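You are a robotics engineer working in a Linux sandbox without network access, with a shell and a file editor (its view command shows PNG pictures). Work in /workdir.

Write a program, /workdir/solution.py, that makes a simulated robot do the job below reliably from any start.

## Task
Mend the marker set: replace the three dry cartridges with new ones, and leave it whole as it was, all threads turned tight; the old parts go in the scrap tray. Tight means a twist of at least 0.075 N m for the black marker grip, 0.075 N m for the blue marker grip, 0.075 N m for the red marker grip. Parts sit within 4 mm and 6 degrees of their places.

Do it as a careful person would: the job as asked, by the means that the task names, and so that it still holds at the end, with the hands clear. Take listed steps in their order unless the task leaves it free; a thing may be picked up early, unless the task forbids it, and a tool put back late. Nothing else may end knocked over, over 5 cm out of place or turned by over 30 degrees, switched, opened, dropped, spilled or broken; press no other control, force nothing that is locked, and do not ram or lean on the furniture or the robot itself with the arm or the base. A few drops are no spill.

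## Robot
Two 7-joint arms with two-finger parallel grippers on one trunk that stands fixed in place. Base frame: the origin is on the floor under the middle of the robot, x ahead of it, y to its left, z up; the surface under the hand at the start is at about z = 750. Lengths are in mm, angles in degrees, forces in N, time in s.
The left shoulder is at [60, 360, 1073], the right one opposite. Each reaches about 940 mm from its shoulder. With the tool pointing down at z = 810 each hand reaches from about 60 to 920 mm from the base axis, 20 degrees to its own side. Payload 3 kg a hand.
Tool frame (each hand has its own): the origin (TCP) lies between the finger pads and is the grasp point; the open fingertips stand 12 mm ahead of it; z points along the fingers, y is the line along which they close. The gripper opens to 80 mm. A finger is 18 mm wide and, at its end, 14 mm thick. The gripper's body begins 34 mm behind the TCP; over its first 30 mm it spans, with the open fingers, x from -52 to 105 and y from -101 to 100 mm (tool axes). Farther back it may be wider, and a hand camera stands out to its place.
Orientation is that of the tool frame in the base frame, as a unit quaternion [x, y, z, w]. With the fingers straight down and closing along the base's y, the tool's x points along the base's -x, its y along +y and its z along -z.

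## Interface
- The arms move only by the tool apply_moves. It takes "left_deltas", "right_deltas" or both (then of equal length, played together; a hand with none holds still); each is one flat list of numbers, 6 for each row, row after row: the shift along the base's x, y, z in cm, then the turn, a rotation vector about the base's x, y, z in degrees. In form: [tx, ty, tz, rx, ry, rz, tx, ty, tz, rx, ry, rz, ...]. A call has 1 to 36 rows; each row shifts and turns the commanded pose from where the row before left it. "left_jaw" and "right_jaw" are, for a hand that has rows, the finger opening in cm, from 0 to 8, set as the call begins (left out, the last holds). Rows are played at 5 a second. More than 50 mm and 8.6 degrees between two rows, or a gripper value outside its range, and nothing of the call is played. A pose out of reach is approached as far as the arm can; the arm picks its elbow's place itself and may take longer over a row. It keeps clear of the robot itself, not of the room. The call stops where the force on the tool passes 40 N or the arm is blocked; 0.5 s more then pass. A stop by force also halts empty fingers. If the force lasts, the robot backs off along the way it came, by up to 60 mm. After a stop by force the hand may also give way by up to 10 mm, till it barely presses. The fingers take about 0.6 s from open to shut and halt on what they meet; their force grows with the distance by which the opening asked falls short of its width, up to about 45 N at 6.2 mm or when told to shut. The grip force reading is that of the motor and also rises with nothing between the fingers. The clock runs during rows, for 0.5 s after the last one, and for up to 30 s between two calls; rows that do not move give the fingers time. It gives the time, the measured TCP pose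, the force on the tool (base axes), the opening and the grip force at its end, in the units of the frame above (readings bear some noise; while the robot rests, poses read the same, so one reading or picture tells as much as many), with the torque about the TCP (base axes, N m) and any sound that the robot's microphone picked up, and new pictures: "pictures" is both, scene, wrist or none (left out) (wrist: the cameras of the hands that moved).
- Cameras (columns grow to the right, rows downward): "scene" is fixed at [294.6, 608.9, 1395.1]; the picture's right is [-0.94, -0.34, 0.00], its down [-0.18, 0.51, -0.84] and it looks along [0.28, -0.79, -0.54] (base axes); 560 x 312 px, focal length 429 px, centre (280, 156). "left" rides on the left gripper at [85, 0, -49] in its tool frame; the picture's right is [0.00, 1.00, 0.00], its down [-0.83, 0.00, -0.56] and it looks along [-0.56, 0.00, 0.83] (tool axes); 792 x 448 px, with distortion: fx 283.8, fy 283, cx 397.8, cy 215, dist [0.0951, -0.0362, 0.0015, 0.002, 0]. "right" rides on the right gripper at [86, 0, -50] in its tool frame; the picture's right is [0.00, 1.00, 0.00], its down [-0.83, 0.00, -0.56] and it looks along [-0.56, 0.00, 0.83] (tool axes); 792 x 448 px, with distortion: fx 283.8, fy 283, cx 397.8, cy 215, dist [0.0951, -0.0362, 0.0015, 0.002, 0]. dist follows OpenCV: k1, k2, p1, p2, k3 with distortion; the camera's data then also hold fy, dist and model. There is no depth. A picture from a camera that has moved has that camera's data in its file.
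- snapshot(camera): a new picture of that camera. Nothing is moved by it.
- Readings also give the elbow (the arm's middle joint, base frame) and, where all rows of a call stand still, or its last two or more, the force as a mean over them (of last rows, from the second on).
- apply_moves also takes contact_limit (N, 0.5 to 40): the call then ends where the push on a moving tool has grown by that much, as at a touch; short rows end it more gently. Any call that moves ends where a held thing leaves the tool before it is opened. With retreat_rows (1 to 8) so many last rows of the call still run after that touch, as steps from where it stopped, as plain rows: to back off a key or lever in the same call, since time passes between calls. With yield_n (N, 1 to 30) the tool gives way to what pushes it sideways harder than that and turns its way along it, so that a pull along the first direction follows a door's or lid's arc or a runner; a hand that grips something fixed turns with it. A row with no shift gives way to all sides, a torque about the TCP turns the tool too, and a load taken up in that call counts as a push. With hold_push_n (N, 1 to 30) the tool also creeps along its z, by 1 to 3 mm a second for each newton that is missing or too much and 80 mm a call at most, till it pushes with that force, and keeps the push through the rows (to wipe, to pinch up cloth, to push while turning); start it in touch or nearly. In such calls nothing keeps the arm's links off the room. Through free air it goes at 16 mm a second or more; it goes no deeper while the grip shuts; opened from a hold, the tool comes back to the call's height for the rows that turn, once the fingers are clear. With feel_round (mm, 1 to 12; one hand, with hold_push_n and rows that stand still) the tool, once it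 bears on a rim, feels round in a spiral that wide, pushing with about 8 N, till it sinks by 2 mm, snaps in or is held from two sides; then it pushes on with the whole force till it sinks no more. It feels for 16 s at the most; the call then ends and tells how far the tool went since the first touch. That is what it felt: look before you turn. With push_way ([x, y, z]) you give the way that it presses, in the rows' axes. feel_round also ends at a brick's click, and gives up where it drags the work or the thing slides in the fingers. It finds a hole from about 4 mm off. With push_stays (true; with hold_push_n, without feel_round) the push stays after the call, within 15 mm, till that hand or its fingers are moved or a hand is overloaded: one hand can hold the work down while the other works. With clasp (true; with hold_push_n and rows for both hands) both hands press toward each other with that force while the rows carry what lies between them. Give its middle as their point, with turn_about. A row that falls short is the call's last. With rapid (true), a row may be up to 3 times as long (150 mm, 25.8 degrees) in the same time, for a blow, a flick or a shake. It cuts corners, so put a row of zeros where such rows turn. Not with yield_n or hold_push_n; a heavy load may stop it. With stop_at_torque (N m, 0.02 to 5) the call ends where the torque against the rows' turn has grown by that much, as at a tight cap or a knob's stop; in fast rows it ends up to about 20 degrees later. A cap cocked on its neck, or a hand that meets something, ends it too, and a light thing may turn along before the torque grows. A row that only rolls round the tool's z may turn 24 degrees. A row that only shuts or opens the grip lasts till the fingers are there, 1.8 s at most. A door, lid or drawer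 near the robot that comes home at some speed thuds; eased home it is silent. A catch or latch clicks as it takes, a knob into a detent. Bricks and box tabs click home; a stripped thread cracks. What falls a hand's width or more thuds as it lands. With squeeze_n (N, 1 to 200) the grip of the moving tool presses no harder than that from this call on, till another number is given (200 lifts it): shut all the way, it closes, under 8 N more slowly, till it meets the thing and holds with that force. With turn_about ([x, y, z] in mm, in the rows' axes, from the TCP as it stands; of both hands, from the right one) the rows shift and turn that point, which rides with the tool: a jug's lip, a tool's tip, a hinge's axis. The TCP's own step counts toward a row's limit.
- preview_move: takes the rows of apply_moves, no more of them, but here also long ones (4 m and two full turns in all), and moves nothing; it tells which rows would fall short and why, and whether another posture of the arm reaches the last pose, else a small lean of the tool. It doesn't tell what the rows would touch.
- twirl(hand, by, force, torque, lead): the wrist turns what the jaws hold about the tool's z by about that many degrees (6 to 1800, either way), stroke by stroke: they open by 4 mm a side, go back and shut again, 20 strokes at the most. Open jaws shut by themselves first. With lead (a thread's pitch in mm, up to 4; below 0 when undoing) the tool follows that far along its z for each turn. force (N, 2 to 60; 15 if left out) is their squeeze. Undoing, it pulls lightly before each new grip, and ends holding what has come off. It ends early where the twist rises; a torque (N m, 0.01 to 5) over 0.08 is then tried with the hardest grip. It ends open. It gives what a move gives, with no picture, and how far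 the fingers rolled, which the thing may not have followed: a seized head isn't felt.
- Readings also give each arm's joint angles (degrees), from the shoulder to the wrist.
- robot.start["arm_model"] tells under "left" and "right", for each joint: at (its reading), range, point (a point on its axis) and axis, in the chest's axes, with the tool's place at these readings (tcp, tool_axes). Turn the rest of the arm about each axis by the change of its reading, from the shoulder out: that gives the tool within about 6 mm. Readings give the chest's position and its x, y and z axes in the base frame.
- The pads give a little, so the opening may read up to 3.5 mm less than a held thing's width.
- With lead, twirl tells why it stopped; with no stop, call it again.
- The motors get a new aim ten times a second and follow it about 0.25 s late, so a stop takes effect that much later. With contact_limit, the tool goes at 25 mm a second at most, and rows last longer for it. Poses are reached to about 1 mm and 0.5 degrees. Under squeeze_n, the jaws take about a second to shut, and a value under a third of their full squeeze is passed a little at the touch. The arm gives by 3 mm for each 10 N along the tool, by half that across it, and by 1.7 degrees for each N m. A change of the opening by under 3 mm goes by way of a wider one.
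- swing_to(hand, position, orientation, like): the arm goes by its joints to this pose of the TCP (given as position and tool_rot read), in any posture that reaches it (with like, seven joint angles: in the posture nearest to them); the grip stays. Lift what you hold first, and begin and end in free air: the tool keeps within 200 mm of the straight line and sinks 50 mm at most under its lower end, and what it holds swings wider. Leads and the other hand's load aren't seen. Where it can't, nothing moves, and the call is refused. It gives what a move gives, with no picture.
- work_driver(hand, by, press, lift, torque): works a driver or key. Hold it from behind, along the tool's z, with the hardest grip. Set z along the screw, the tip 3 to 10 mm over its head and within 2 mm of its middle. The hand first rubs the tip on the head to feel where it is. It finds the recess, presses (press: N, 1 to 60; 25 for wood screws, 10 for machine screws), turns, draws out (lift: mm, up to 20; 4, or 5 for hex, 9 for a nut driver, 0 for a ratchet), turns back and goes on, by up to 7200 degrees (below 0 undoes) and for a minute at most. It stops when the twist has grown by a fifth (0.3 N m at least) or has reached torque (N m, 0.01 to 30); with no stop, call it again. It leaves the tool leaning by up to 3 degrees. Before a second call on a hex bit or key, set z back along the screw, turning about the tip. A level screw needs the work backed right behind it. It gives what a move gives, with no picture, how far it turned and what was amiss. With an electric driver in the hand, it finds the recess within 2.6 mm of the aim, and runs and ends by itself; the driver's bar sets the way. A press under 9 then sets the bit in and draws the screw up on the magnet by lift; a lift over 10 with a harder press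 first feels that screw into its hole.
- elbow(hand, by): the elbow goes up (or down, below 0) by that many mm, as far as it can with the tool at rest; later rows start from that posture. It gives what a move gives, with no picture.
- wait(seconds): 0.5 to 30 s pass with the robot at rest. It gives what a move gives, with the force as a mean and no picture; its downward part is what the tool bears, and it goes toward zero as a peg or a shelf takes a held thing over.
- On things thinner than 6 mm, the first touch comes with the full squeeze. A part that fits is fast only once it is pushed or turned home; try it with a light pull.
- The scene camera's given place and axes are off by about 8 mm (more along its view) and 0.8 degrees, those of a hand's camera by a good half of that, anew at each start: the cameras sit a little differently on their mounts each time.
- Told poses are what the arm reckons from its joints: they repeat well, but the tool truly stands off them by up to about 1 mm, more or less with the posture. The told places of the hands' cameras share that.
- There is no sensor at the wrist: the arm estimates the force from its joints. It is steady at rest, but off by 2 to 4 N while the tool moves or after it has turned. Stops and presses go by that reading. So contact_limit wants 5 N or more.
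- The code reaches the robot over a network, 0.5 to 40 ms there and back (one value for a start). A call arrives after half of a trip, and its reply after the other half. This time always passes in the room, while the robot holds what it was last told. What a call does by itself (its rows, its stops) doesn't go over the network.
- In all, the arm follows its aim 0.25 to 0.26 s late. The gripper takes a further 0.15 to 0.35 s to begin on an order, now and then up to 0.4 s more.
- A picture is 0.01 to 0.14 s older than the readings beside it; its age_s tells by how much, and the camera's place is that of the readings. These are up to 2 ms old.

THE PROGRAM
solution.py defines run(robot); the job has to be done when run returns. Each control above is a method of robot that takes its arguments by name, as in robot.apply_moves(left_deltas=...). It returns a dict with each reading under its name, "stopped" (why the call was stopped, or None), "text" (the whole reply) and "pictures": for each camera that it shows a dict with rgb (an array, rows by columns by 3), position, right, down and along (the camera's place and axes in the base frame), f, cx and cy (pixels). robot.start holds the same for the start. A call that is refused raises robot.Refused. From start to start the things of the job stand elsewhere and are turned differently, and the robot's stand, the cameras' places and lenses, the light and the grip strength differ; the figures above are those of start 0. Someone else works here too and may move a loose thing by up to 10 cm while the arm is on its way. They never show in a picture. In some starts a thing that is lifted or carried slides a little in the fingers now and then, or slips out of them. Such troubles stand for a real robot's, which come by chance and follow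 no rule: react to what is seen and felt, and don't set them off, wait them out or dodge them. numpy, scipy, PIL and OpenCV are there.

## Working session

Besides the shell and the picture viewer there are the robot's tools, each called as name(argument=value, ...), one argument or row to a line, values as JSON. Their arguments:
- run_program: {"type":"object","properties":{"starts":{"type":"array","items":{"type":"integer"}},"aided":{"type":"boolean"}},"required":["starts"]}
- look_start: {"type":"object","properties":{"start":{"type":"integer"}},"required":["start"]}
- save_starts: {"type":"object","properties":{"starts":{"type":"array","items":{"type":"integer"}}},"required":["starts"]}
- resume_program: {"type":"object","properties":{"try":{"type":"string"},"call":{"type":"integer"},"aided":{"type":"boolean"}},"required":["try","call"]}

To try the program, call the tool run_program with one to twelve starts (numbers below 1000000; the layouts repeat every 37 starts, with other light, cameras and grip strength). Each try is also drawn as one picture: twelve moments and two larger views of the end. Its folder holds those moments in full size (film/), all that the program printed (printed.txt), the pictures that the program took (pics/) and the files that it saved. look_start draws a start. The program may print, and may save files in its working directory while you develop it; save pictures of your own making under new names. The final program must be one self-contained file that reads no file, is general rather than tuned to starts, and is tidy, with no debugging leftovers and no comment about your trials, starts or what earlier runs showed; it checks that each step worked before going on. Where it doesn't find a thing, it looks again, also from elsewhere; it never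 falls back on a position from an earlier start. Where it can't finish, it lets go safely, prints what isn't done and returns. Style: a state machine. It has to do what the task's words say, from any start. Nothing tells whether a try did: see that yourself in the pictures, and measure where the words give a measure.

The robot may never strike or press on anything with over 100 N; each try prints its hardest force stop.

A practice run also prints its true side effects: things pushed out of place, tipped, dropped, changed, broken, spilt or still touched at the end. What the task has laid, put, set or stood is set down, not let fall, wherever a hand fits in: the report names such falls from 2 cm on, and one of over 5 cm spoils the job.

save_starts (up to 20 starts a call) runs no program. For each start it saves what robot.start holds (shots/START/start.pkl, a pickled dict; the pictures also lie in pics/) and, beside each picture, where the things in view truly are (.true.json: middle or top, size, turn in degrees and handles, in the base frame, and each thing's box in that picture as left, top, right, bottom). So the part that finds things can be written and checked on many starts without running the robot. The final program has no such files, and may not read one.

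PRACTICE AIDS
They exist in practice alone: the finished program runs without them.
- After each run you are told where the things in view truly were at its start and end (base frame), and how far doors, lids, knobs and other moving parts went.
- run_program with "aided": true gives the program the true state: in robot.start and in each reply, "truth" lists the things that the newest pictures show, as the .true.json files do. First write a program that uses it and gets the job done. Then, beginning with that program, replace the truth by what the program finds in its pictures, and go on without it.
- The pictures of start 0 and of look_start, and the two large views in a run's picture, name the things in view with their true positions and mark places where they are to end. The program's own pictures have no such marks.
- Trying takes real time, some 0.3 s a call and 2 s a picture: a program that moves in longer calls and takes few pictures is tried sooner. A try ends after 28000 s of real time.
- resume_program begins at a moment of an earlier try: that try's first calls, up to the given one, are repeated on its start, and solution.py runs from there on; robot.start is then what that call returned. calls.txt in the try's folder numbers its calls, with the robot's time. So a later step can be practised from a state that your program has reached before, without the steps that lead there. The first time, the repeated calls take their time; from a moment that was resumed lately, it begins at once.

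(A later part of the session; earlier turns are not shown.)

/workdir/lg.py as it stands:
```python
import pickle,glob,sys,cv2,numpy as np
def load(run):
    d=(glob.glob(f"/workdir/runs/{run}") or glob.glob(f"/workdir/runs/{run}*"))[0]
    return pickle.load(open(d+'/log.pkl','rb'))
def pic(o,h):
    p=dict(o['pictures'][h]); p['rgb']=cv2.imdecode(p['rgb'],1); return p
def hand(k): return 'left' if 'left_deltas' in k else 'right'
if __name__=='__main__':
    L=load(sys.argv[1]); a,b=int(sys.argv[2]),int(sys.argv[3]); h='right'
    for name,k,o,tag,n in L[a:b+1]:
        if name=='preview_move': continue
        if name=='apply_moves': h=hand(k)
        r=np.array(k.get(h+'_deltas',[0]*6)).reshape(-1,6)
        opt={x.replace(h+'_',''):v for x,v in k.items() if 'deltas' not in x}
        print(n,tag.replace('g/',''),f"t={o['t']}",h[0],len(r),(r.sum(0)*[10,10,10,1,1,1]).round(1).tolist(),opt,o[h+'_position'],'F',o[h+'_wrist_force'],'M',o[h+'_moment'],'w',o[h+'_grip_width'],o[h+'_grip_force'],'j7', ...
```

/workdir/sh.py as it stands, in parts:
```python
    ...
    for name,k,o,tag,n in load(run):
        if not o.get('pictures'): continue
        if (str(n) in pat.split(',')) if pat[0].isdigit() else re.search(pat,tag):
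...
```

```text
truly, at the end (base frame, mm): black marker barrel middle [579.0, 53.0, 792.0], turned -90.0 degrees; blue marker barrel middle [579.0, -5.0, 792.0], turned -90.0 degrees; red marker barrel middle [579.0, -63.0, 792.0], turned -90.0 degrees; black marker grip middle [579.0, 53.0, 854.0], turned -39.0 degrees; black marker cap middle [579.0, 53.0, 876.0], turned -39.0 degrees; blue marker grip middle [579.0, -5.0, 854.0], turned 158.0 degrees; blue marker cap middle [579.0, -5.0, 876.0], turned 158.0 degrees; red marker grip middle [579.0, -63.0, 854.0], turned 124.0 degrees; red marker cap middle [579.0, -63.0, 876.0], turned 124.0 degrees; dry cartridge middle [637.0, -180.0, 760.0], turned 1.0 degrees; dry cartridge middle [620.0, -177.0, 760.0], turned -179.0 degrees; dry cartridge middle [583.0, -178.0, 760.0], turned 18.0 degrees; scrap tray top [610.0, -178.0, 754.0], turned -89.0 degrees; pen tin lid middle [775.0, 470.0, 626.0], turned to -0.0 degrees (shut 0.0, open 172.0); scrap tray middle [610.0, -178.0, 761.0], turned -89.0 degrees; pen tin middle [774.0, 470.0, 610.0], turned -90.0 degrees
truly, parts that move: pen tin lid turns from 0 (shut) to 172 (open) degrees: -0 at the start, -0 to -0 on the way, -0 at the end
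SURV.#0 UNSC.red#32 PARK.red#54 UNSC.blu#64 PARK.blu#83 UNSC.bla#93 PARK.bla#115 PULL.red#125 SCRA.red#135 PULL.blu#145   #146 blue:pull/take/approach/try_travel PREVIEW right hand would fall short: row 19, 21, 22 (row 19: joint 5 at its end (1 is at the shoulder); short by 11.0 mm and 5.0 degrees; no clear posture reaches the last pose from here; it does with the too
  #147 blue:pull/take/approach/try_travel PREVIEW right hand would fall short: row 19, 21, 22 (row 19: joint 5 at its end (1 is at the shoulder); short by 8.0 mm and 5.0 degrees; no clear posture reaches the last pose from here; it does with the tool
  #148 blue:pull/take/approach/try_travel PREVIEW right hand would fall short: row 27, 28, 29, 30 (row 27: joint 5 at its end (1 is at the shoulder); short by 3.0 mm and 3.0 degrees; no clear posture reaches the last pose from here; it does with the 
  #149 blue:pull/take/approach/try_travel PREVIEW right hand would fall short: row 29, 30, 31, 32 (row 29: joint 5 at its end (1 is at the shoulder); short by 7.0 mm and 3.0 degrees; no clear posture reaches the last pose from here; it does with the 
  #150 blue:pull/take/approach/try_travel PREVIEW right hand would fall short: row 27, 28, 29, 30 (row 27: joint 5 at its end (1 is at the shoulder); short by 0.0 mm and 3.0 degrees; no clear posture reaches the last pose from here; it does with the 
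SCRA.blu#158 PULL.bla#168 SCRA.bla#179 FETC.red#189 INSE.red#197 FETC.blu#207 INSE.blu#215 FETC.bla#225 INSE.bla#235 PICK.red#245 FIT.red#255 TIGH.red#264 PICK.blu#290 FIT.blu#296 TIGH.blu#305 PICK.bla#328 FIT.bla#334 TIGH.bla#343 INSP.bla#369 calls 373 robot time 609.2 real 537 cpu 22

start 5: the program ran to its end; ended at 606 s after 369 calls; force stops 0; side effects: none; picture: runs/014_start5/film.png
truly, at the start (base frame, mm): black marker barrel middle [679.0, 3.0, 792.0], turned -90.0 degrees; ink cartridge middle [800.0, 5.0, 802.0], turned -69.0 degrees; blue marker barrel middle [679.0, -55.0, 792.0], turned -90.0 degrees; ink cartridge middle [770.0, 85.0, 802.0], turned -69.0 degrees; red marker barrel middle [679.0, -113.0, 792.0], turned -90.0 degrees; ink cartridge middle [785.0, 45.0, 802.0], turned -69.0 degrees; black marker grip middle [679.0, 3.0, 854.0], turned -90.0 degrees; black marker cap middle [679.0, 3.0, 876.0], turned -90.0 degrees; blue marker grip middle [679.0, -55.0, 854.0], turned -90.0 degrees; blue marker cap middle [679.0, -55.0, 876.0], turned -90.0 degrees; red marker grip middle [679.0, -113.0, 854.0], turned -90.0 degrees; red marker cap middle [679.0, -113.0, 876.0], turned -90.0 degrees; scrap tray top [690.0, -232.0, 754.0], turned -93.0 degrees; scrap tray middle [690.0, -232.0, 761.0], turned -93.0 degrees; cartridge holder middle [798.0, 50.0, 765.0], turned -69.0 degrees; refill holder middle [675.0, -55.0, 767.0], turned -90.0 degrees
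truly, at the end (base frame, mm): black marker barrel middle [679.0, 3.0, 792.0], turned -90.0 degrees; blue marker barrel middle [679.0, -55.0, 792.0], turned -90.0 degrees; red marker barrel middle [679.0, -113.0, 792.0], turned -90.0 degrees; black marker grip middle [679.0, 3.0, 854.0], turned -25.0 degrees; black marker cap middle [679.0, 3.0, 876.0], turned -25.0 degrees; blue marker grip middle [679.0, -55.0, 854.0], turned -131.0 degrees; blue marker cap middle [679.0, -55.0, 876.0], turned -131.0 degrees; red marker grip middle [679.0, -113.0, 854.0], turned 101.0 degrees; red marker cap middle [679.0, -113.0, 876.0], turned 101.0 degrees; dry cartridge middle [662.0, -227.0, 760.0], turned 177.0 degrees; dry cartridge middle [680.0, -228.0, 760.0], turned 176.0 degrees; dry cartridge middle [702.0, -231.0, 760.0], turned 177.0 degrees; scrap tray top [690.0, -232.0, 754.0], turned -93.0 degrees; scrap tray middle [690.0, -232.0, 761.0], turned -93.0 degrees
SURV.#0 UNSC.red#31 PARK.red#53 UNSC.blu#63 PARK.blu#81 UNSC.bla#91 PARK.bla#112 solution.py:487: RuntimeWarning: invalid value encountered in arccos
  if np.linalg.norm(d) > 3.5 or abs(t['tilt'] - np.degrees(np.arccos((arm.axes @ hold.axis)[2]))) > 3: print(f"   held {stick.name} off(tool) {np.round(d, 1)} tilt {t['tilt']} expected {np.degrees(np.arccos((arm.axes @ hold.axis)[2])):.0f}")
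PULL.red#122 SCRA.red#132 PULL.blu#142   #143 blue:pull/take/approach/try_travel PREVIEW right hand would fall short: row 20, 21, 22 (row 20: joint 5 at its end (1 is at the shoulder); short by 11.0 mm and 1.0 degrees; no clear posture reaches the last pose from here; it does with the too
  #144 blue:pull/take/approach/try_travel PREVIEW right hand would fall short: row 20, 21, 22 (row 20: joint 5 at its end (1 is at the shoulder); short by 10.0 mm and 1.0 degrees; no clear posture reaches the last pose from here; it does with the too
  #145 blue:pull/take/approach/try_travel PREVIEW right hand would fall short: row 28, 29, 30 (row 28: joint 5 at its end (1 is at the shoulder); short by 11.0 mm and 1.0 degrees; no clear posture reaches the last pose from here; it does with the too
  #146 blue:pull/take/approach/try_travel PREVIEW right hand would fall short: row 31, 32, 33 (row 31: joint 5 at its end (1 is at the shoulder); short by 11.0 mm and 1.0 degrees; no clear posture reaches the last pose from here; it does with the too
  #147 blue:pull/take/approach/try_travel PREVIEW right hand would fall short: row 29, 30, 31 (row 29: joint 5 at its end (1 is at the shoulder); short by 12.0 mm and 1.0 degrees; no clear posture reaches the last pose from here; it does with the too
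SCRA.blu#155 PULL.bla#165 SCRA.bla#173 FETC.red#183 INSE.red#193 FETC.blu#203 INSE.blu#211 FETC.bla#221 INSE.bla#229 PICK.red#239 FIT.red#248 TIGH.red#257 PICK.blu#280 FIT.blu#290 TIGH.blu#299 PICK.bla#324 FIT.bla#330 TIGH.bla#339 INSP.bla#365 calls 369 robot time 605.9 real 534 cpu 20

start 7: the program ran to its end; ended at 610 s after 365 calls; force stops 0; side effects: none; picture: runs/014_start7/film.png
truly, at the start (base frame, mm): black marker barrel middle [629.0, 103.0, 792.0], turned -90.0 degrees; ink cartridge middle [728.0, 88.0, 802.0], turned -85.0 degrees; blue marker barrel middle [629.0, 45.0, 792.0], turned -90.0 degrees; ink cartridge middle [721.0, 174.0, 802.0], turned -85.0 degrees; red marker barrel middle [629.0, -13.0, 792.0], turned -90.0 degrees; ink cartridge middle [725.0, 131.0, 802.0], turned -85.0 degrees; black marker grip middle [629.0, 103.0, 854.0], turned -90.0 degrees; black marker cap middle [629.0, 103.0, 876.0], turned -90.0 degrees; blue marker grip middle [629.0, 45.0, 854.0], turned -90.0 degrees; blue marker cap middle [629.0, 45.0, 876.0], turned -90.0 degrees; red marker grip middle [629.0, -13.0, 854.0], turned -90.0 degrees; red marker cap middle [629.0, -13.0, 876.0], turned -90.0 degrees; scrap tray top [732.0, -37.0, 754.0], turned -90.0 degrees; refill holder middle [625.0, 45.0, 767.0], turned -90.0 degrees
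truly, at the end (base frame, mm): black marker barrel middle [629.0, 103.0, 792.0], turned -88.0 degrees; dry cartridge middle [703.0, -33.0, 760.0], turned -179.0 degrees; dry cartridge middle [746.0, -35.0, 760.0], turned -179.0 degrees; dry cartridge middle [722.0, -34.0, 760.0], turned 178.0 degrees; scrap tray top [732.0, -37.0, 754.0], turned -90.0 degrees; pen tin lid middle [825.0, 520.0, 626.0], turned to -0.0 degrees (shut 0.0, open 172.0)
truly, parts that move: pen tin lid turns from 0 (shut) to 172 (open) degrees: -0 at the start, -0 to -0 on the way, -0 at the end
SURV.#0 UNSC.red#31 PARK.red#52 UNSC.blu#62 PARK.blu#83 UNSC.bla#93 PARK.bla#111 PULL.red#121 SCRA.red#132 PULL.blu#142 SCRA.blu#150 PULL.bla#160 SCRA.bla#168 FETC.red#178 INSE.red#189 FETC.blu#199 INSE.blu#208 FETC.bla#218 INSE.bla#226 PICK.red#236 FIT.red#243 TIGH.red#252 PICK.blu#278 FIT.blu#284 TIGH.blu#293 PICK.bla#319 FIT.bla#327 TIGH.bla#336 INSP.bla#361 calls 365 robot time 610.0 real 553 cpu 19

start 8: the program ran to its end; ended at 592 s after 361 calls; force stops 0; side effects: none; picture: runs/014_start8/film.png
truly, at the start (base frame, mm): black marker barrel middle [679.0, 103.0, 792.0], turned -90.0 degrees; ink cartridge middle [795.0, 71.0, 802.0], turned -67.0 degrees; blue marker barrel middle [679.0, 45.0, 792.0], turned -90.0 degrees; ink cartridge middle [761.0, 150.0, 802.0], turned -67.0 degrees; red marker barrel middle [679.0, -13.0, 792.0], turned -90.0 degrees; ink cartridge middle [778.0, 110.0, 802.0], turned -67.0 degrees; black marker grip middle [679.0, 103.0, 854.0], turned -90.0 degrees; black marker cap middle [679.0, 103.0, 876.0], turned -90.0 degrees; blue marker grip middle [679.0, 45.0, 854.0], turned -90.0 degrees; blue marker cap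 middle [679.0, 45.0, 876.0], turned -90.0 degrees; red marker grip middle [679.0, -13.0, 854.0], turned -90.0 degrees; red marker cap middle [679.0, -13.0, 876.0], turned -90.0 degrees; scrap tray top [791.0, -107.0, 754.0], turned -109.0 degrees; refill holder middle [675.0, 45.0, 767.0], turned -90.0 degrees; scrap tray middle [791.0, -107.0, 761.0], turned -109.0 degrees
truly, at the end (base frame, mm): black marker barrel middle [679.0, 103.0, 792.0], turned -90.0 degrees; blue marker barrel middle [679.0, 45.0, 792.0], turned -90.0 degrees; red marker barrel middle [679.0, -13.0, 792.0], turned -90.0 degrees; black marker grip middle [679.0, 103.0, 854.0], turned -148.0 degrees; black marker cap middle [679.0, 103.0, 876.0], turned -148.0 degrees; blue marker grip middle [679.0, 45.0, 854.0], turned -36.0 degrees; blue marker cap middle [679.0, 45.0, 876.0], turned -36.0 degrees; red marker grip middle [679.0, -13.0, 854.0], turned 33.0 degrees; red marker cap middle [679.0, -13.0, 876.0], turned 33.0 degrees; dry cartridge middle [826.0, -118.0, 760.0], turned -25.0 degrees; dry cartridge middle [804.0, -102.0, 760.0], turned 144.0 degrees; dry cartridge middle [768.0, -98.0, 760.0], turned 177.0 degrees; scrap tray top [791.0, -107.0, 754.0], turned -109.0 degrees
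SURV.#0 UNSC.red#30 PARK.red#52 UNSC.blu#62 PARK.blu#83 UNSC.bla#93 PARK.bla#111 PULL.red#121 SCRA.red#131 PULL.blu#141 SCRA.blu#149 PULL.bla#159 SCRA.bla#167 FETC.red#177 INSE.red#188 FETC.blu#198 INSE.blu#206 FETC.bla#216 INSE.bla#224 PICK.red#234 FIT.red#243 TIGH.red#254 PICK.blu#277 FIT.blu#283 TIGH.blu#292 PICK.bla#319 FIT.bla#325 TIGH.bla#334 INSP.bla#357 calls 361 robot time 592.0 real 524 cpu 16

start 9: the program ran to its end; ended at 587 s after 358 calls; force stops 0; side effects: none; picture: runs/014_start9/film.png
truly, at the start (base frame, mm): black marker barrel middle [729.0, 53.0, 792.0], turned -90.0 degrees; ink cartridge middle [845.0, 28.0, 802.0], turned -56.0 degrees; blue marker barrel middle [729.0, -5.0, 792.0], turned -90.0 degrees; ink cartridge middle [797.0, 100.0, 802.0], turned -56.0 degrees; red marker barrel middle [729.0, -63.0, 792.0], turned -90.0 degrees; ink cartridge middle [821.0, 64.0, 802.0], turned -56.0 degrees; black marker grip middle [729.0, 53.0, 854.0], turned -90.0 degrees; black marker cap middle [729.0, 53.0, 876.0], turned -90.0 degrees; blue marker grip middle [729.0, -5.0, 854.0], turned -90.0 degrees; blue marker cap middle [729.0, -5.0, 876.0], turned -90.0 degrees; red marker grip middle [729.0, -63.0, 854.0], turned -90.0 degrees; red marker cap middle [729.0, -63.0, 876.0], turned -90.0 degrees; scrap tray top [782.0, -173.0, 754.0], turned -90.0 degrees; scrap tray middle [782.0, -173.0, 761.0], turned -90.0 degrees; refill holder middle [725.0, -5.0, 767.0], turned -90.0 degrees
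truly, at the end (base frame, mm): black marker barrel middle [729.0, 53.0, 792.0], turned -91.0 degrees; blue marker barrel middle [729.0, -5.0, 792.0], turned -90.0 degrees; red marker barrel middle [729.0, -64.0, 792.0], turned -89.0 degrees; black marker grip middle [729.0, 53.0, 854.0], turned -149.0 degrees; black marker cap middle [729.0, 53.0, 876.0], turned -149.0 degrees; blue marker grip middle [729.0, -5.0, 854.0], turned 180.0 degrees; blue marker cap middle [729.0, -5.0, 876.0], turned 180.0 degrees; red marker grip middle [729.0, -64.0, 854.0], turned 29.0 degrees; red marker cap middle [729.0, -64.0, 876.0], turned 29.0 degrees; dry cartridge middle [790.0, -168.0, 760.0], turned -180.0 degrees; dry cartridge middle [754.0, -168.0, 760.0], turned 178.0 degrees; dry cartridge middle [776.0, -170.0, 760.0], turned -180.0 degrees; scrap tray top [782.0, -173.0, 754.0], turned -90.0 degrees
SURV.#0 UNSC.red#30 PARK.red#52 UNSC.blu#62 PARK.blu#80 UNSC.bla#90 PARK.bla#111 PULL.red#121 SCRA.red#131 PULL.blu#141 SCRA.blu#149 PULL.bla#159 SCRA.bla#167 FETC.red#177 INSE.red#188 FETC.blu#198 INSE.blu#206 FETC.bla#216 INSE.bla#224 PICK.red#234 FIT.red#243 TIGH.red#252 PICK.blu#275 FIT.blu#281 TIGH.blu#290 PICK.bla#313 FIT.bla#322 TIGH.bla#331 INSP.bla#354 calls 358 robot time 587.0 real 515 cpu 17

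start 10: the program ran to its end; ended at 569 s after 360 calls; force stops 0; side effects: none; picture: runs/014_start10/film.png
truly, at the start (base frame, mm): black marker barrel middle [679.0, -47.0, 792.0], turned -90.0 degrees; ink cartridge middle [743.0, -41.0, 802.0], turned -93.0 degrees; blue marker barrel middle [679.0, -105.0, 792.0], turned -90.0 degrees; ink cartridge middle [747.0, 45.0, 802.0], turned -93.0 degrees; red marker barrel middle [679.0, -163.0, 792.0], turned -90.0 degrees; ink cartridge middle [745.0, 2.0, 802.0], turned -93.0 degrees; black marker grip middle [679.0, -47.0, 854.0], turned -90.0 degrees; black marker cap middle [679.0, -47.0, 876.0], turned -90.0 degrees; blue marker grip middle [679.0, -105.0, 854.0], turned -90.0 degrees; blue marker cap middle [679.0, -105.0, 876.0], turned -90.0 degrees; red marker grip middle [679.0, -163.0, 854.0], turned -90.0 degrees; red marker cap middle [679.0, -163.0, 876.0], turned -90.0 degrees; scrap tray top [781.0, -181.0, 754.0], turned -85.0 degrees; refill holder middle [675.0, -105.0, 767.0], turned -90.0 degrees
truly, at the end (base frame, mm): black marker barrel middle [679.0, -47.0, 792.0], turned -90.0 degrees; blue marker barrel middle [679.0, -105.0, 792.0], turned -89.0 degrees; red marker barrel middle [679.0, -163.0, 792.0], turned -88.0 degrees; black marker grip middle [679.0, -47.0, 854.0], turned 174.0 degrees; black marker cap middle [679.0, -47.0, 876.0], turned 174.0 degrees; blue marker grip middle [679.0, -105.0, 854.0], turned 174.0 degrees; blue marker cap middle [679.0, -105.0, 876.0], turned 174.0 degrees; red marker grip middle [679.0, -163.0, 854.0], turned 64.0 degrees; red marker cap middle [679.0, -163.0, 876.0], turned 64.0 degrees; dry cartridge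 middle [797.0, -176.0, 760.0], turned -171.0 degrees; dry cartridge middle [753.0, -179.0, 760.0], turned -175.0 degrees; dry cartridge middle [780.0, -180.0, 760.0], turned -175.0 degrees; scrap tray top [781.0, -181.0, 754.0], turned -85.0 degrees; scrap tray middle [781.0, -181.0, 761.0], turned -85.0 degrees
ll short: row 30, 31, 32 (row 30: joint 5 at its end (1 is at the shoulder); short by 12.0 mm and 0.0 degrees; no clear posture reaches the last pose from here; it does with the too
  #122 red:pull/take/approach/try_travel PREVIEW right hand would fall short: row 22 (row 22: joint 5 at its end (1 is at the shoulder); short by 46.0 mm and 1.0 degrees; no clear posture reaches the last pose from here; it does with the tool turned
  #123 red:pull/take/approach/try_travel PREVIEW right hand would fall short: row 20, 21 (row 20: joint 5 at its end (1 is at the shoulder); short by 37.0 mm and 0.0 degrees; no clear posture reaches the last pose from here; it does with the tool tu
  #124 red:pull/take/approach/try_travel PREVIEW right hand would fall short: row 20, 21 (row 20: joint 5 at its end (1 is at the shoulder); short by 4.0 mm and 1.0 degrees; no clear posture reaches the last pose from here; it does with the tool tur
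SCRA.red#132 PULL.blu#142   #143 blue:pull/take/approach/try_travel PREVIEW right hand would fall short: row 19, 22 (row 19: joint 5 at its end (1 is at the shoulder); short by 6.0 mm and 5.0 degrees; no clear posture reaches the last pose from here; it does with the tool tur
  #144 blue:pull/take/approach/try_travel PREVIEW right hand would fall short: row 19, 21, 22 (row 19: joint 5 at its end (1 is at the shoulder); short by 6.0 mm and 5.0 degrees; no clear posture reaches the last pose from here; it does with the tool
  #145 blue:pull/take/approach/try_travel PREVIEW right hand would fall short: row 26, 27, 28, 29 (row 26: joint 5 at its end (1 is at the shoulder); short by 0.0 mm and 3.0 degrees; no clear posture reaches the last pose from here; it does with the 
  #146 blue:pull/take/approach/try_travel PREVIEW right hand would fall short: row 27, 28, 29, 30 (row 27: joint 5 at its end (1 is at the shoulder); short by 3.0 mm and 3.0 degrees; no clear posture reaches the last pose from here; it does with the 
  #147 blue:pull/take/approach/try_travel PREVIEW right hand would fall short: row 29, 30, 31, 32 (row 29: joint 5 at its end (1 is at the shoulder); short by 7.0 mm and 3.0 degrees; no clear posture reaches the last pose from here; it does with the 
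SCRA.blu#155 PULL.bla#165 SCRA.bla#173 FETC.red#183 INSE.red#191 FETC.blu#201 INSE.blu#211 FETC.bla#221 INSE.bla#231 PICK.red#241 FIT.red#248 TIGH.red#257 PICK.blu#280 FIT.blu#286 TIGH.blu#295 PICK.bla#318 FIT.bla#324 TIGH.bla#333 INSP.bla#356 calls 360 robot time 569.2 real 541 cpu 21

start 11: the program ran to its end; ended at 580 s after 358 calls; force stops 0; side effects: none; picture: runs/014_start11/film.png
truly, at the start (base frame, mm): black marker barrel middle [729.0, 103.0, 792.0], turned -90.0 degrees; ink cartridge middle [796.0, 84.0, 802.0], turned -89.0 degrees; blue marker barrel middle [729.0, 45.0, 792.0], turned -90.0 degrees; ink cartridge middle [795.0, 170.0, 802.0], turned -89.0 degrees; red marker barrel middle [729.0, -13.0, 792.0], turned -90.0 degrees; ink cartridge middle [796.0, 127.0, 802.0], turned -89.0 degrees; black marker grip middle [729.0, 103.0, 854.0], turned -90.0 degrees; black marker cap middle [729.0, 103.0, 876.0], turned -90.0 degrees; blue marker grip middle [729.0, 45.0, 854.0], turned -90.0 degrees; blue marker cap middle [729.0, 45.0, 876.0], turned -90.0 degrees; red marker grip middle [729.0, -13.0, 854.0], turned -90.0 degrees; red marker cap middle [729.0, -13.0, 876.0], turned -90.0 degrees; scrap tray top [835.0, -116.0, 754.0], turned -90.0 degrees
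truly, at the end (base frame, mm): black marker barrel middle [729.0, 103.0, 792.0], turned -90.0 degrees; blue marker barrel middle [729.0, 45.0, 792.0], turned -90.0 degrees; red marker barrel middle [729.0, -13.0, 792.0], turned -91.0 degrees; black marker grip middle [729.0, 103.0, 854.0], turned -148.0 degrees; black marker cap middle [729.0, 103.0, 876.0], turned -148.0 degrees; blue marker grip middle [729.0, 45.0, 854.0], turned -153.0 degrees; blue marker cap middle [729.0, 45.0, 876.0], turned -153.0 degrees; red marker grip middle [729.0, -13.0, 854.0], turned 33.0 degrees; red marker cap middle [729.0, -13.0, 876.0], turned 33.0 degrees; dry cartridge middle [845.0, -113.0, 771.0], turned 150.0 degrees; dry cartridge middle [828.0, -112.0, 760.0], turned 150.0 degrees; dry cartridge middle [846.0, -111.0, 760.0], turned 150.0 degrees; scrap tray top [835.0, -116.0, 754.0], turned -90.0 degrees
SURV.#0 UNSC.red#30 PARK.red#53 UNSC.blu#63 PARK.blu#84 UNSC.bla#94 PARK.bla#112 PULL.red#122 SCRA.red#132 PULL.blu#142 SCRA.blu#150 PULL.bla#160 SCRA.bla#168 FETC.red#178 INSE.red#189 FETC.blu#199 INSE.blu#207 FETC.bla#217 INSE.bla#225 PICK.red#235 FIT.red#244 TIGH.red#251 PICK.blu#274 FIT.blu#284 TIGH.blu#293 PICK.bla#316 FIT.bla#322 TIGH.bla#331 INSP.bla#354 calls 358 robot time 580.1 real 512 cpu 14

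start 12: the program ran to its end; ended at 600 s after 371 calls; force stops 0; side effects: none; picture: runs/014_start12/film.png
truly, at the start (base frame, mm): black marker barrel middle [729.0, 3.0, 792.0], turned -90.0 degrees; ink cartridge middle [866.0, -2.0, 802.0], turned -69.0 degrees; blue marker barrel middle [729.0, -55.0, 792.0], turned -90.0 degrees; ink cartridge middle [836.0, 78.0, 802.0], turned -69.0 degrees; red marker barrel middle [729.0, -113.0, 792.0], turned -90.0 degrees; ink cartridge middle [851.0, 38.0, 802.0], turned -69.0 degrees; black marker grip middle [729.0, 3.0, 854.0], turned -90.0 degrees; black marker cap middle [729.0, 3.0, 876.0], turned -90.0 degrees; blue marker grip middle [729.0, -55.0, 854.0], turned -90.0 degrees; blue marker cap middle [729.0, -55.0, 876.0], turned -90.0 degrees; red marker grip middle [729.0, -113.0, 854.0], turned -90.0 degrees; red marker cap middle [729.0, -113.0, 876.0], turned -90.0 degrees; scrap tray top [726.0, -230.0, 754.0], turned -91.0 degrees; scrap tray middle [726.0, -230.0, 761.0], turned -91.0 degrees; refill holder middle [725.0, -55.0, 767.0], turned -90.0 degrees
truly, at the end (base frame, mm): black marker barrel middle [729.0, 3.0, 792.0], turned -88.0 degrees; blue marker barrel middle [729.0, -55.0, 792.0], turned -89.0 degrees; red marker barrel middle [729.0, -113.0, 792.0], turned -91.0 degrees; black marker grip middle [729.0, 3.0, 854.0], turned -142.0 degrees; black marker cap middle [729.0, 3.0, 876.0], turned -142.0 degrees; blue marker grip middle [729.0, -55.0, 854.0], turned -173.0 degrees; blue marker cap middle [729.0, -55.0, 876.0], turned -173.0 degrees; red marker grip middle [729.0, -113.0, 854.0], turned 104.0 degrees; red marker cap middle [729.0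, -113.0, 876.0], turned 104.0 degrees; dry cartridge middle [707.0, -226.0, 760.0], turned 164.0 degrees; dry cartridge middle [727.0, -228.0, 760.0], turned 164.0 degrees; dry cartridge middle [744.0, -228.0, 760.0], turned 164.0 degrees; scrap tray top [726.0, -230.0, 754.0], turned -91.0 degrees; scrap tray middle [726.0, -230.0, 761.0], turned -91.0 degrees
SURV.#0 UNSC.red#30 PARK.red#52 UNSC.blu#62 PARK.blu#80 UNSC.bla#90 PARK.bla#111 PULL.red#121 SCRA.red#133 PULL.blu#145   #146 blue:pull/take/approach/try_travel PREVIEW right hand would fall short: row 25, 26 (row 25: joint 5 at its end (1 is at the shoulder); short by 24.0 mm and 1.0 degrees; no clear posture reaches the last pose from here; it does with the tool tu
  #147 blue:pull/take/approach/try_travel PREVIEW right hand would fall short: row 24, 25, 26 (row 24: joint 5 at its end (1 is at the shoulder); short by 11.0 mm and 1.0 degrees; no clear posture reaches the last pose from here; it does with the too
  #148 blue:pull/take/approach/try_travel PREVIEW right hand would fall short: row 32, 33, 34 (row 32: joint 5 at its end (1 is at the shoulder); short by 12.0 mm and 1.0 degrees; no clear posture reaches the last pose from here; it does with the too
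  #149 blue:pull/take/approach/try_travel PREVIEW right hand would fall short: row 33, 34 (row 33: joint 5 at its end (1 is at the shoulder); short by 24.0 mm and 1.0 degrees; no clear posture reaches the last pose from here; it does with the tool tu
  #150 blue:pull/take/approach/try_travel PREVIEW right hand would fall short: row 18 (row 18: joint 5 at its end (1 is at the shoulder); short by 47.0 mm and 1.0 degrees; no clear posture reaches the last pose from here; it does with the tool turned
SCRA.blu#160 PULL.bla#170 SCRA.bla#178 FETC.red#188 INSE.red#199 FETC.blu#209 INSE.blu#217 FETC.bla#227 INSE.bla#238 PICK.red#248 FIT.red#255 TIGH.red#264 PICK.blu#287 FIT.blu#293 TIGH.blu#302 PICK.bla#325 FIT.bla#335 TIGH.bla#344 INSP.bla#367 calls 371 robot time 600.5 real 532 cpu 18

start 13: the program ran to its end; ended at 629 s after 369 calls; force stops 0; side effects: none; picture: runs/014_start13/film.png
truly, at the start (base frame, mm): black marker barrel middle [579.0, 53.0, 792.0], turned -90.0 degrees; ink cartridge middle [656.0, 7.0, 802.0], turned -83.0 degrees; blue marker barrel middle [579.0, -5.0, 792.0], turned -90.0 degrees; ink cartridge middle [646.0, 93.0, 802.0], turned -83.0 degrees; red marker barrel middle [579.0, -63.0, 792.0], turned -90.0 degrees; ink cartridge middle [651.0, 50.0, 802.0], turned -83.0 degrees; black marker grip middle [579.0, 53.0, 854.0], turned -90.0 degrees; black marker cap middle [579.0, 53.0, 876.0], turned -90.0 degrees; blue marker grip middle [579.0, -5.0, 854.0], turned -90.0 degrees; blue marker cap middle [579.0, -5.0, 876.0], turned -90.0 degrees; red marker grip middle [579.0, -63.0, 854.0], turned -90.0 degrees; red marker cap middle [579.0, -63.0, 876.0], turned -90.0 degrees; scrap tray top [663.0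, -187.0, 754.0], turned -100.0 degrees; cartridge holder middle [665.0, 52.0, 765.0], turned -83.0 degrees; scrap tray middle [663.0, -187.0, 761.0], turned -100.0 degrees; refill holder middle [575.0, -5.0, 767.0], turned -90.0 degrees
truly, at the end (base frame, mm): black marker barrel middle [579.0, 53.0, 792.0], turned -90.0 degrees; blue marker barrel middle [579.0, -5.0, 792.0], turned -90.0 degrees; red marker barrel middle [579.0, -63.0, 792.0], turned -90.0 degrees; black marker grip middle [579.0, 53.0, 854.0], turned -39.0 degrees; black marker cap middle [579.0, 53.0, 876.0], turned -39.0 degrees; blue marker grip middle [579.0, -5.0, 854.0], turned -32.0 degrees; blue marker cap middle [579.0, -5.0, 876.0], turned -32.0 degrees; red marker grip middle [579.0, -63.0, 854.0], turned 132.0 degrees; red marker cap middle [579.0, -63.0, 876.0], turned 132.0 degrees; dry cartridge middle [637.0, -185.0, 760.0], turned -10.0 degrees; dry cartridge middle [657.0, -184.0, 760.0], turned 169.0 degrees; dry cartridge middle [674.0, -186.0, 760.0], turned 169.0 degrees; scrap tray top [663.0, -187.0, 754.0], turned -100.0 degrees; scrap tray middle [663.0, -187.0, 761.0], turned -100.0 degrees; pen tin lid middle [775.0, 470.0, 626.0], turned to -0.0 degrees (shut 0.0, open 172.0); pen tin middle [774.0, 470.0, 610.0], turned -90.0 degrees
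truly, parts that move: pen tin lid turns from 0 (shut) to 172 (open) degrees: -0 at the start, -0 to -0 on the way, -0 at the end
SURV.#0 UNSC.red#31 PARK.red#54 UNSC.blu#64 PARK.blu#82 UNSC.bla#92 PARK.bla#113 PULL.red#123 SCRA.red#133 PULL.blu#143   #144 blue:pull/take/approach/try_travel PREVIEW right hand would fall short: row 21, 22, 23, 24 (row 21: joint 5 at its end (1 is at the shoulder); short by 6.0 mm and 3.0 degrees; no clear posture reaches the last pose from here; it does with the 
  #145 blue:pull/take/approach/try_travel PREVIEW right hand would fall short: row 21, 22, 23, 24 (row 21: joint 5 at its end (1 is at the shoulder); short by 5.0 mm and 3.0 degrees; no clear posture reaches the last pose from here; it does with the 
  #146 blue:pull/take/approach/try_travel PREVIEW right hand would fall short: row 31, 32, 33, 34 (row 31: joint 5 at its end (1 is at the shoulder); short by 3.0 mm and 3.0 degrees; no clear posture reaches the last pose from here; it does with the 
  #147 blue:pull/take/approach/try_travel PREVIEW right hand would fall short: row 17, 18, 19 (row 17: joint 5 at its end (1 is at the shoulder); short by 7.0 mm and 3.0 degrees; no clear posture reaches the last pose from here; it does with the tool
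  #148 blue:pull/take/approach/try_travel PREVIEW right hand would fall short: row 30, 31, 32, 33 (row 30: joint 5 at its end (1 is at the shoulder); short by 0.0 mm and 3.0 degrees; no clear posture reaches the last pose from here; it does with the 
SCRA.blu#156 PULL.bla#166 SCRA.bla#177 FETC.red#187 INSE.red#197 FETC.blu#207 INSE.blu#215 FETC.bla#225 INSE.bla#233 PICK.red#243 FIT.red#253 TIGH.red#262 PICK.blu#288 FIT.blu#294 TIGH.blu#301 PICK.bla#324 FIT.bla#330 TIGH.bla#339 INSP.bla#365 calls 369 robot time 629.2 real 574 cpu 21
```

```bash
cd /workdir && cp solution.py solution_truth_014.py && python3 sh.py 014_start4 survey && python3 - <<'EOF'
from lg import *
L=load('014_start4')
print([(n,tag.replace('g/','')) for name,k,o,tag,n in L if o.get('pictures')])
o=L[0][2]; print({k:v for k,v in o['pictures']['right'].items() if k!='rgb'})
EOF
```

```text
8
[(0, ''), (5, 'survey'), (8, 'survey'), (12, 'survey'), (16, 'survey'), (22, 'survey'), (25, 'survey'), (28, 'survey'), (32, 'survey'), (39, 'red:unscrew/take/find'), (53, 'red:unscrew'), (57, 'red:park'), (64, 'red:park/find'), (68, 'blue:unscrew/take/find'), (82, 'blue:unscrew'), (86, 'blue:park'), (93, 'blue:park/find'), (100, 'black:unscrew/take/find'), (114, 'black:unscrew'), (118, 'black:park'), (125, 'black:park/find'), (131, 'red:pull/take/find'), (138, 'red:scrap'), (145, 'red:scrap/find'), (154, 'blue:pull/take/find'), (161, 'blue:scrap'), (168, 'blue:scrap/find'), (175, 'black:pull/take/find'), (182, 'black:scrap'), (189, 'black:scrap/find'), (193, 'red:fetch/take/find'), (200, 'red:insert'), (202, 'red:insert'), (207, 'red:insert/find'), (211, 'blue:fetch/take/find'), (218, 'blue:insert'), (220, 'blue:insert'), (225, 'blue:insert/find'), (231, 'black:fetch/take/find'), (238, 'black:insert'), (240, 'black:insert'),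 (245, 'black:insert/find'), (252, 'red:pick/take/find'), (258, 'red:fit'), (270, 'red:tighten/take/find'), (290, 'red:tighten/find'), (293, 'blue:pick/take/find'), (299, 'blue:fit'), (308, 'blue:tighten/take/find'), (328, 'blue:tighten/find'), (331, 'black:pick/take/find'), (337, 'black:fit'), (349, 'black:tighten/take/find'), (369, 'black:tighten/find'), (372, 'black:withdraw'), (373, 'black:withdraw')]
{'position': array([ 458.8, -254.2, 1185.1]), 'right': array([0.0014, 1.    , 0.0012]), 'down': array([ 0.8268, -0.0018,  0.5625]), 'along': array([ 5.625e-01,  1.000e-04, -8.268e-01]), 'f': 283.8, 'cx': 397.8, 'cy': 215.0, 'fy': 283.0, 'dist': array([ 0.0951, -0.0362,  0.0015,  0.002 ,  0.    ]), 'model': 'radial', 'age_s': 0.021}
```

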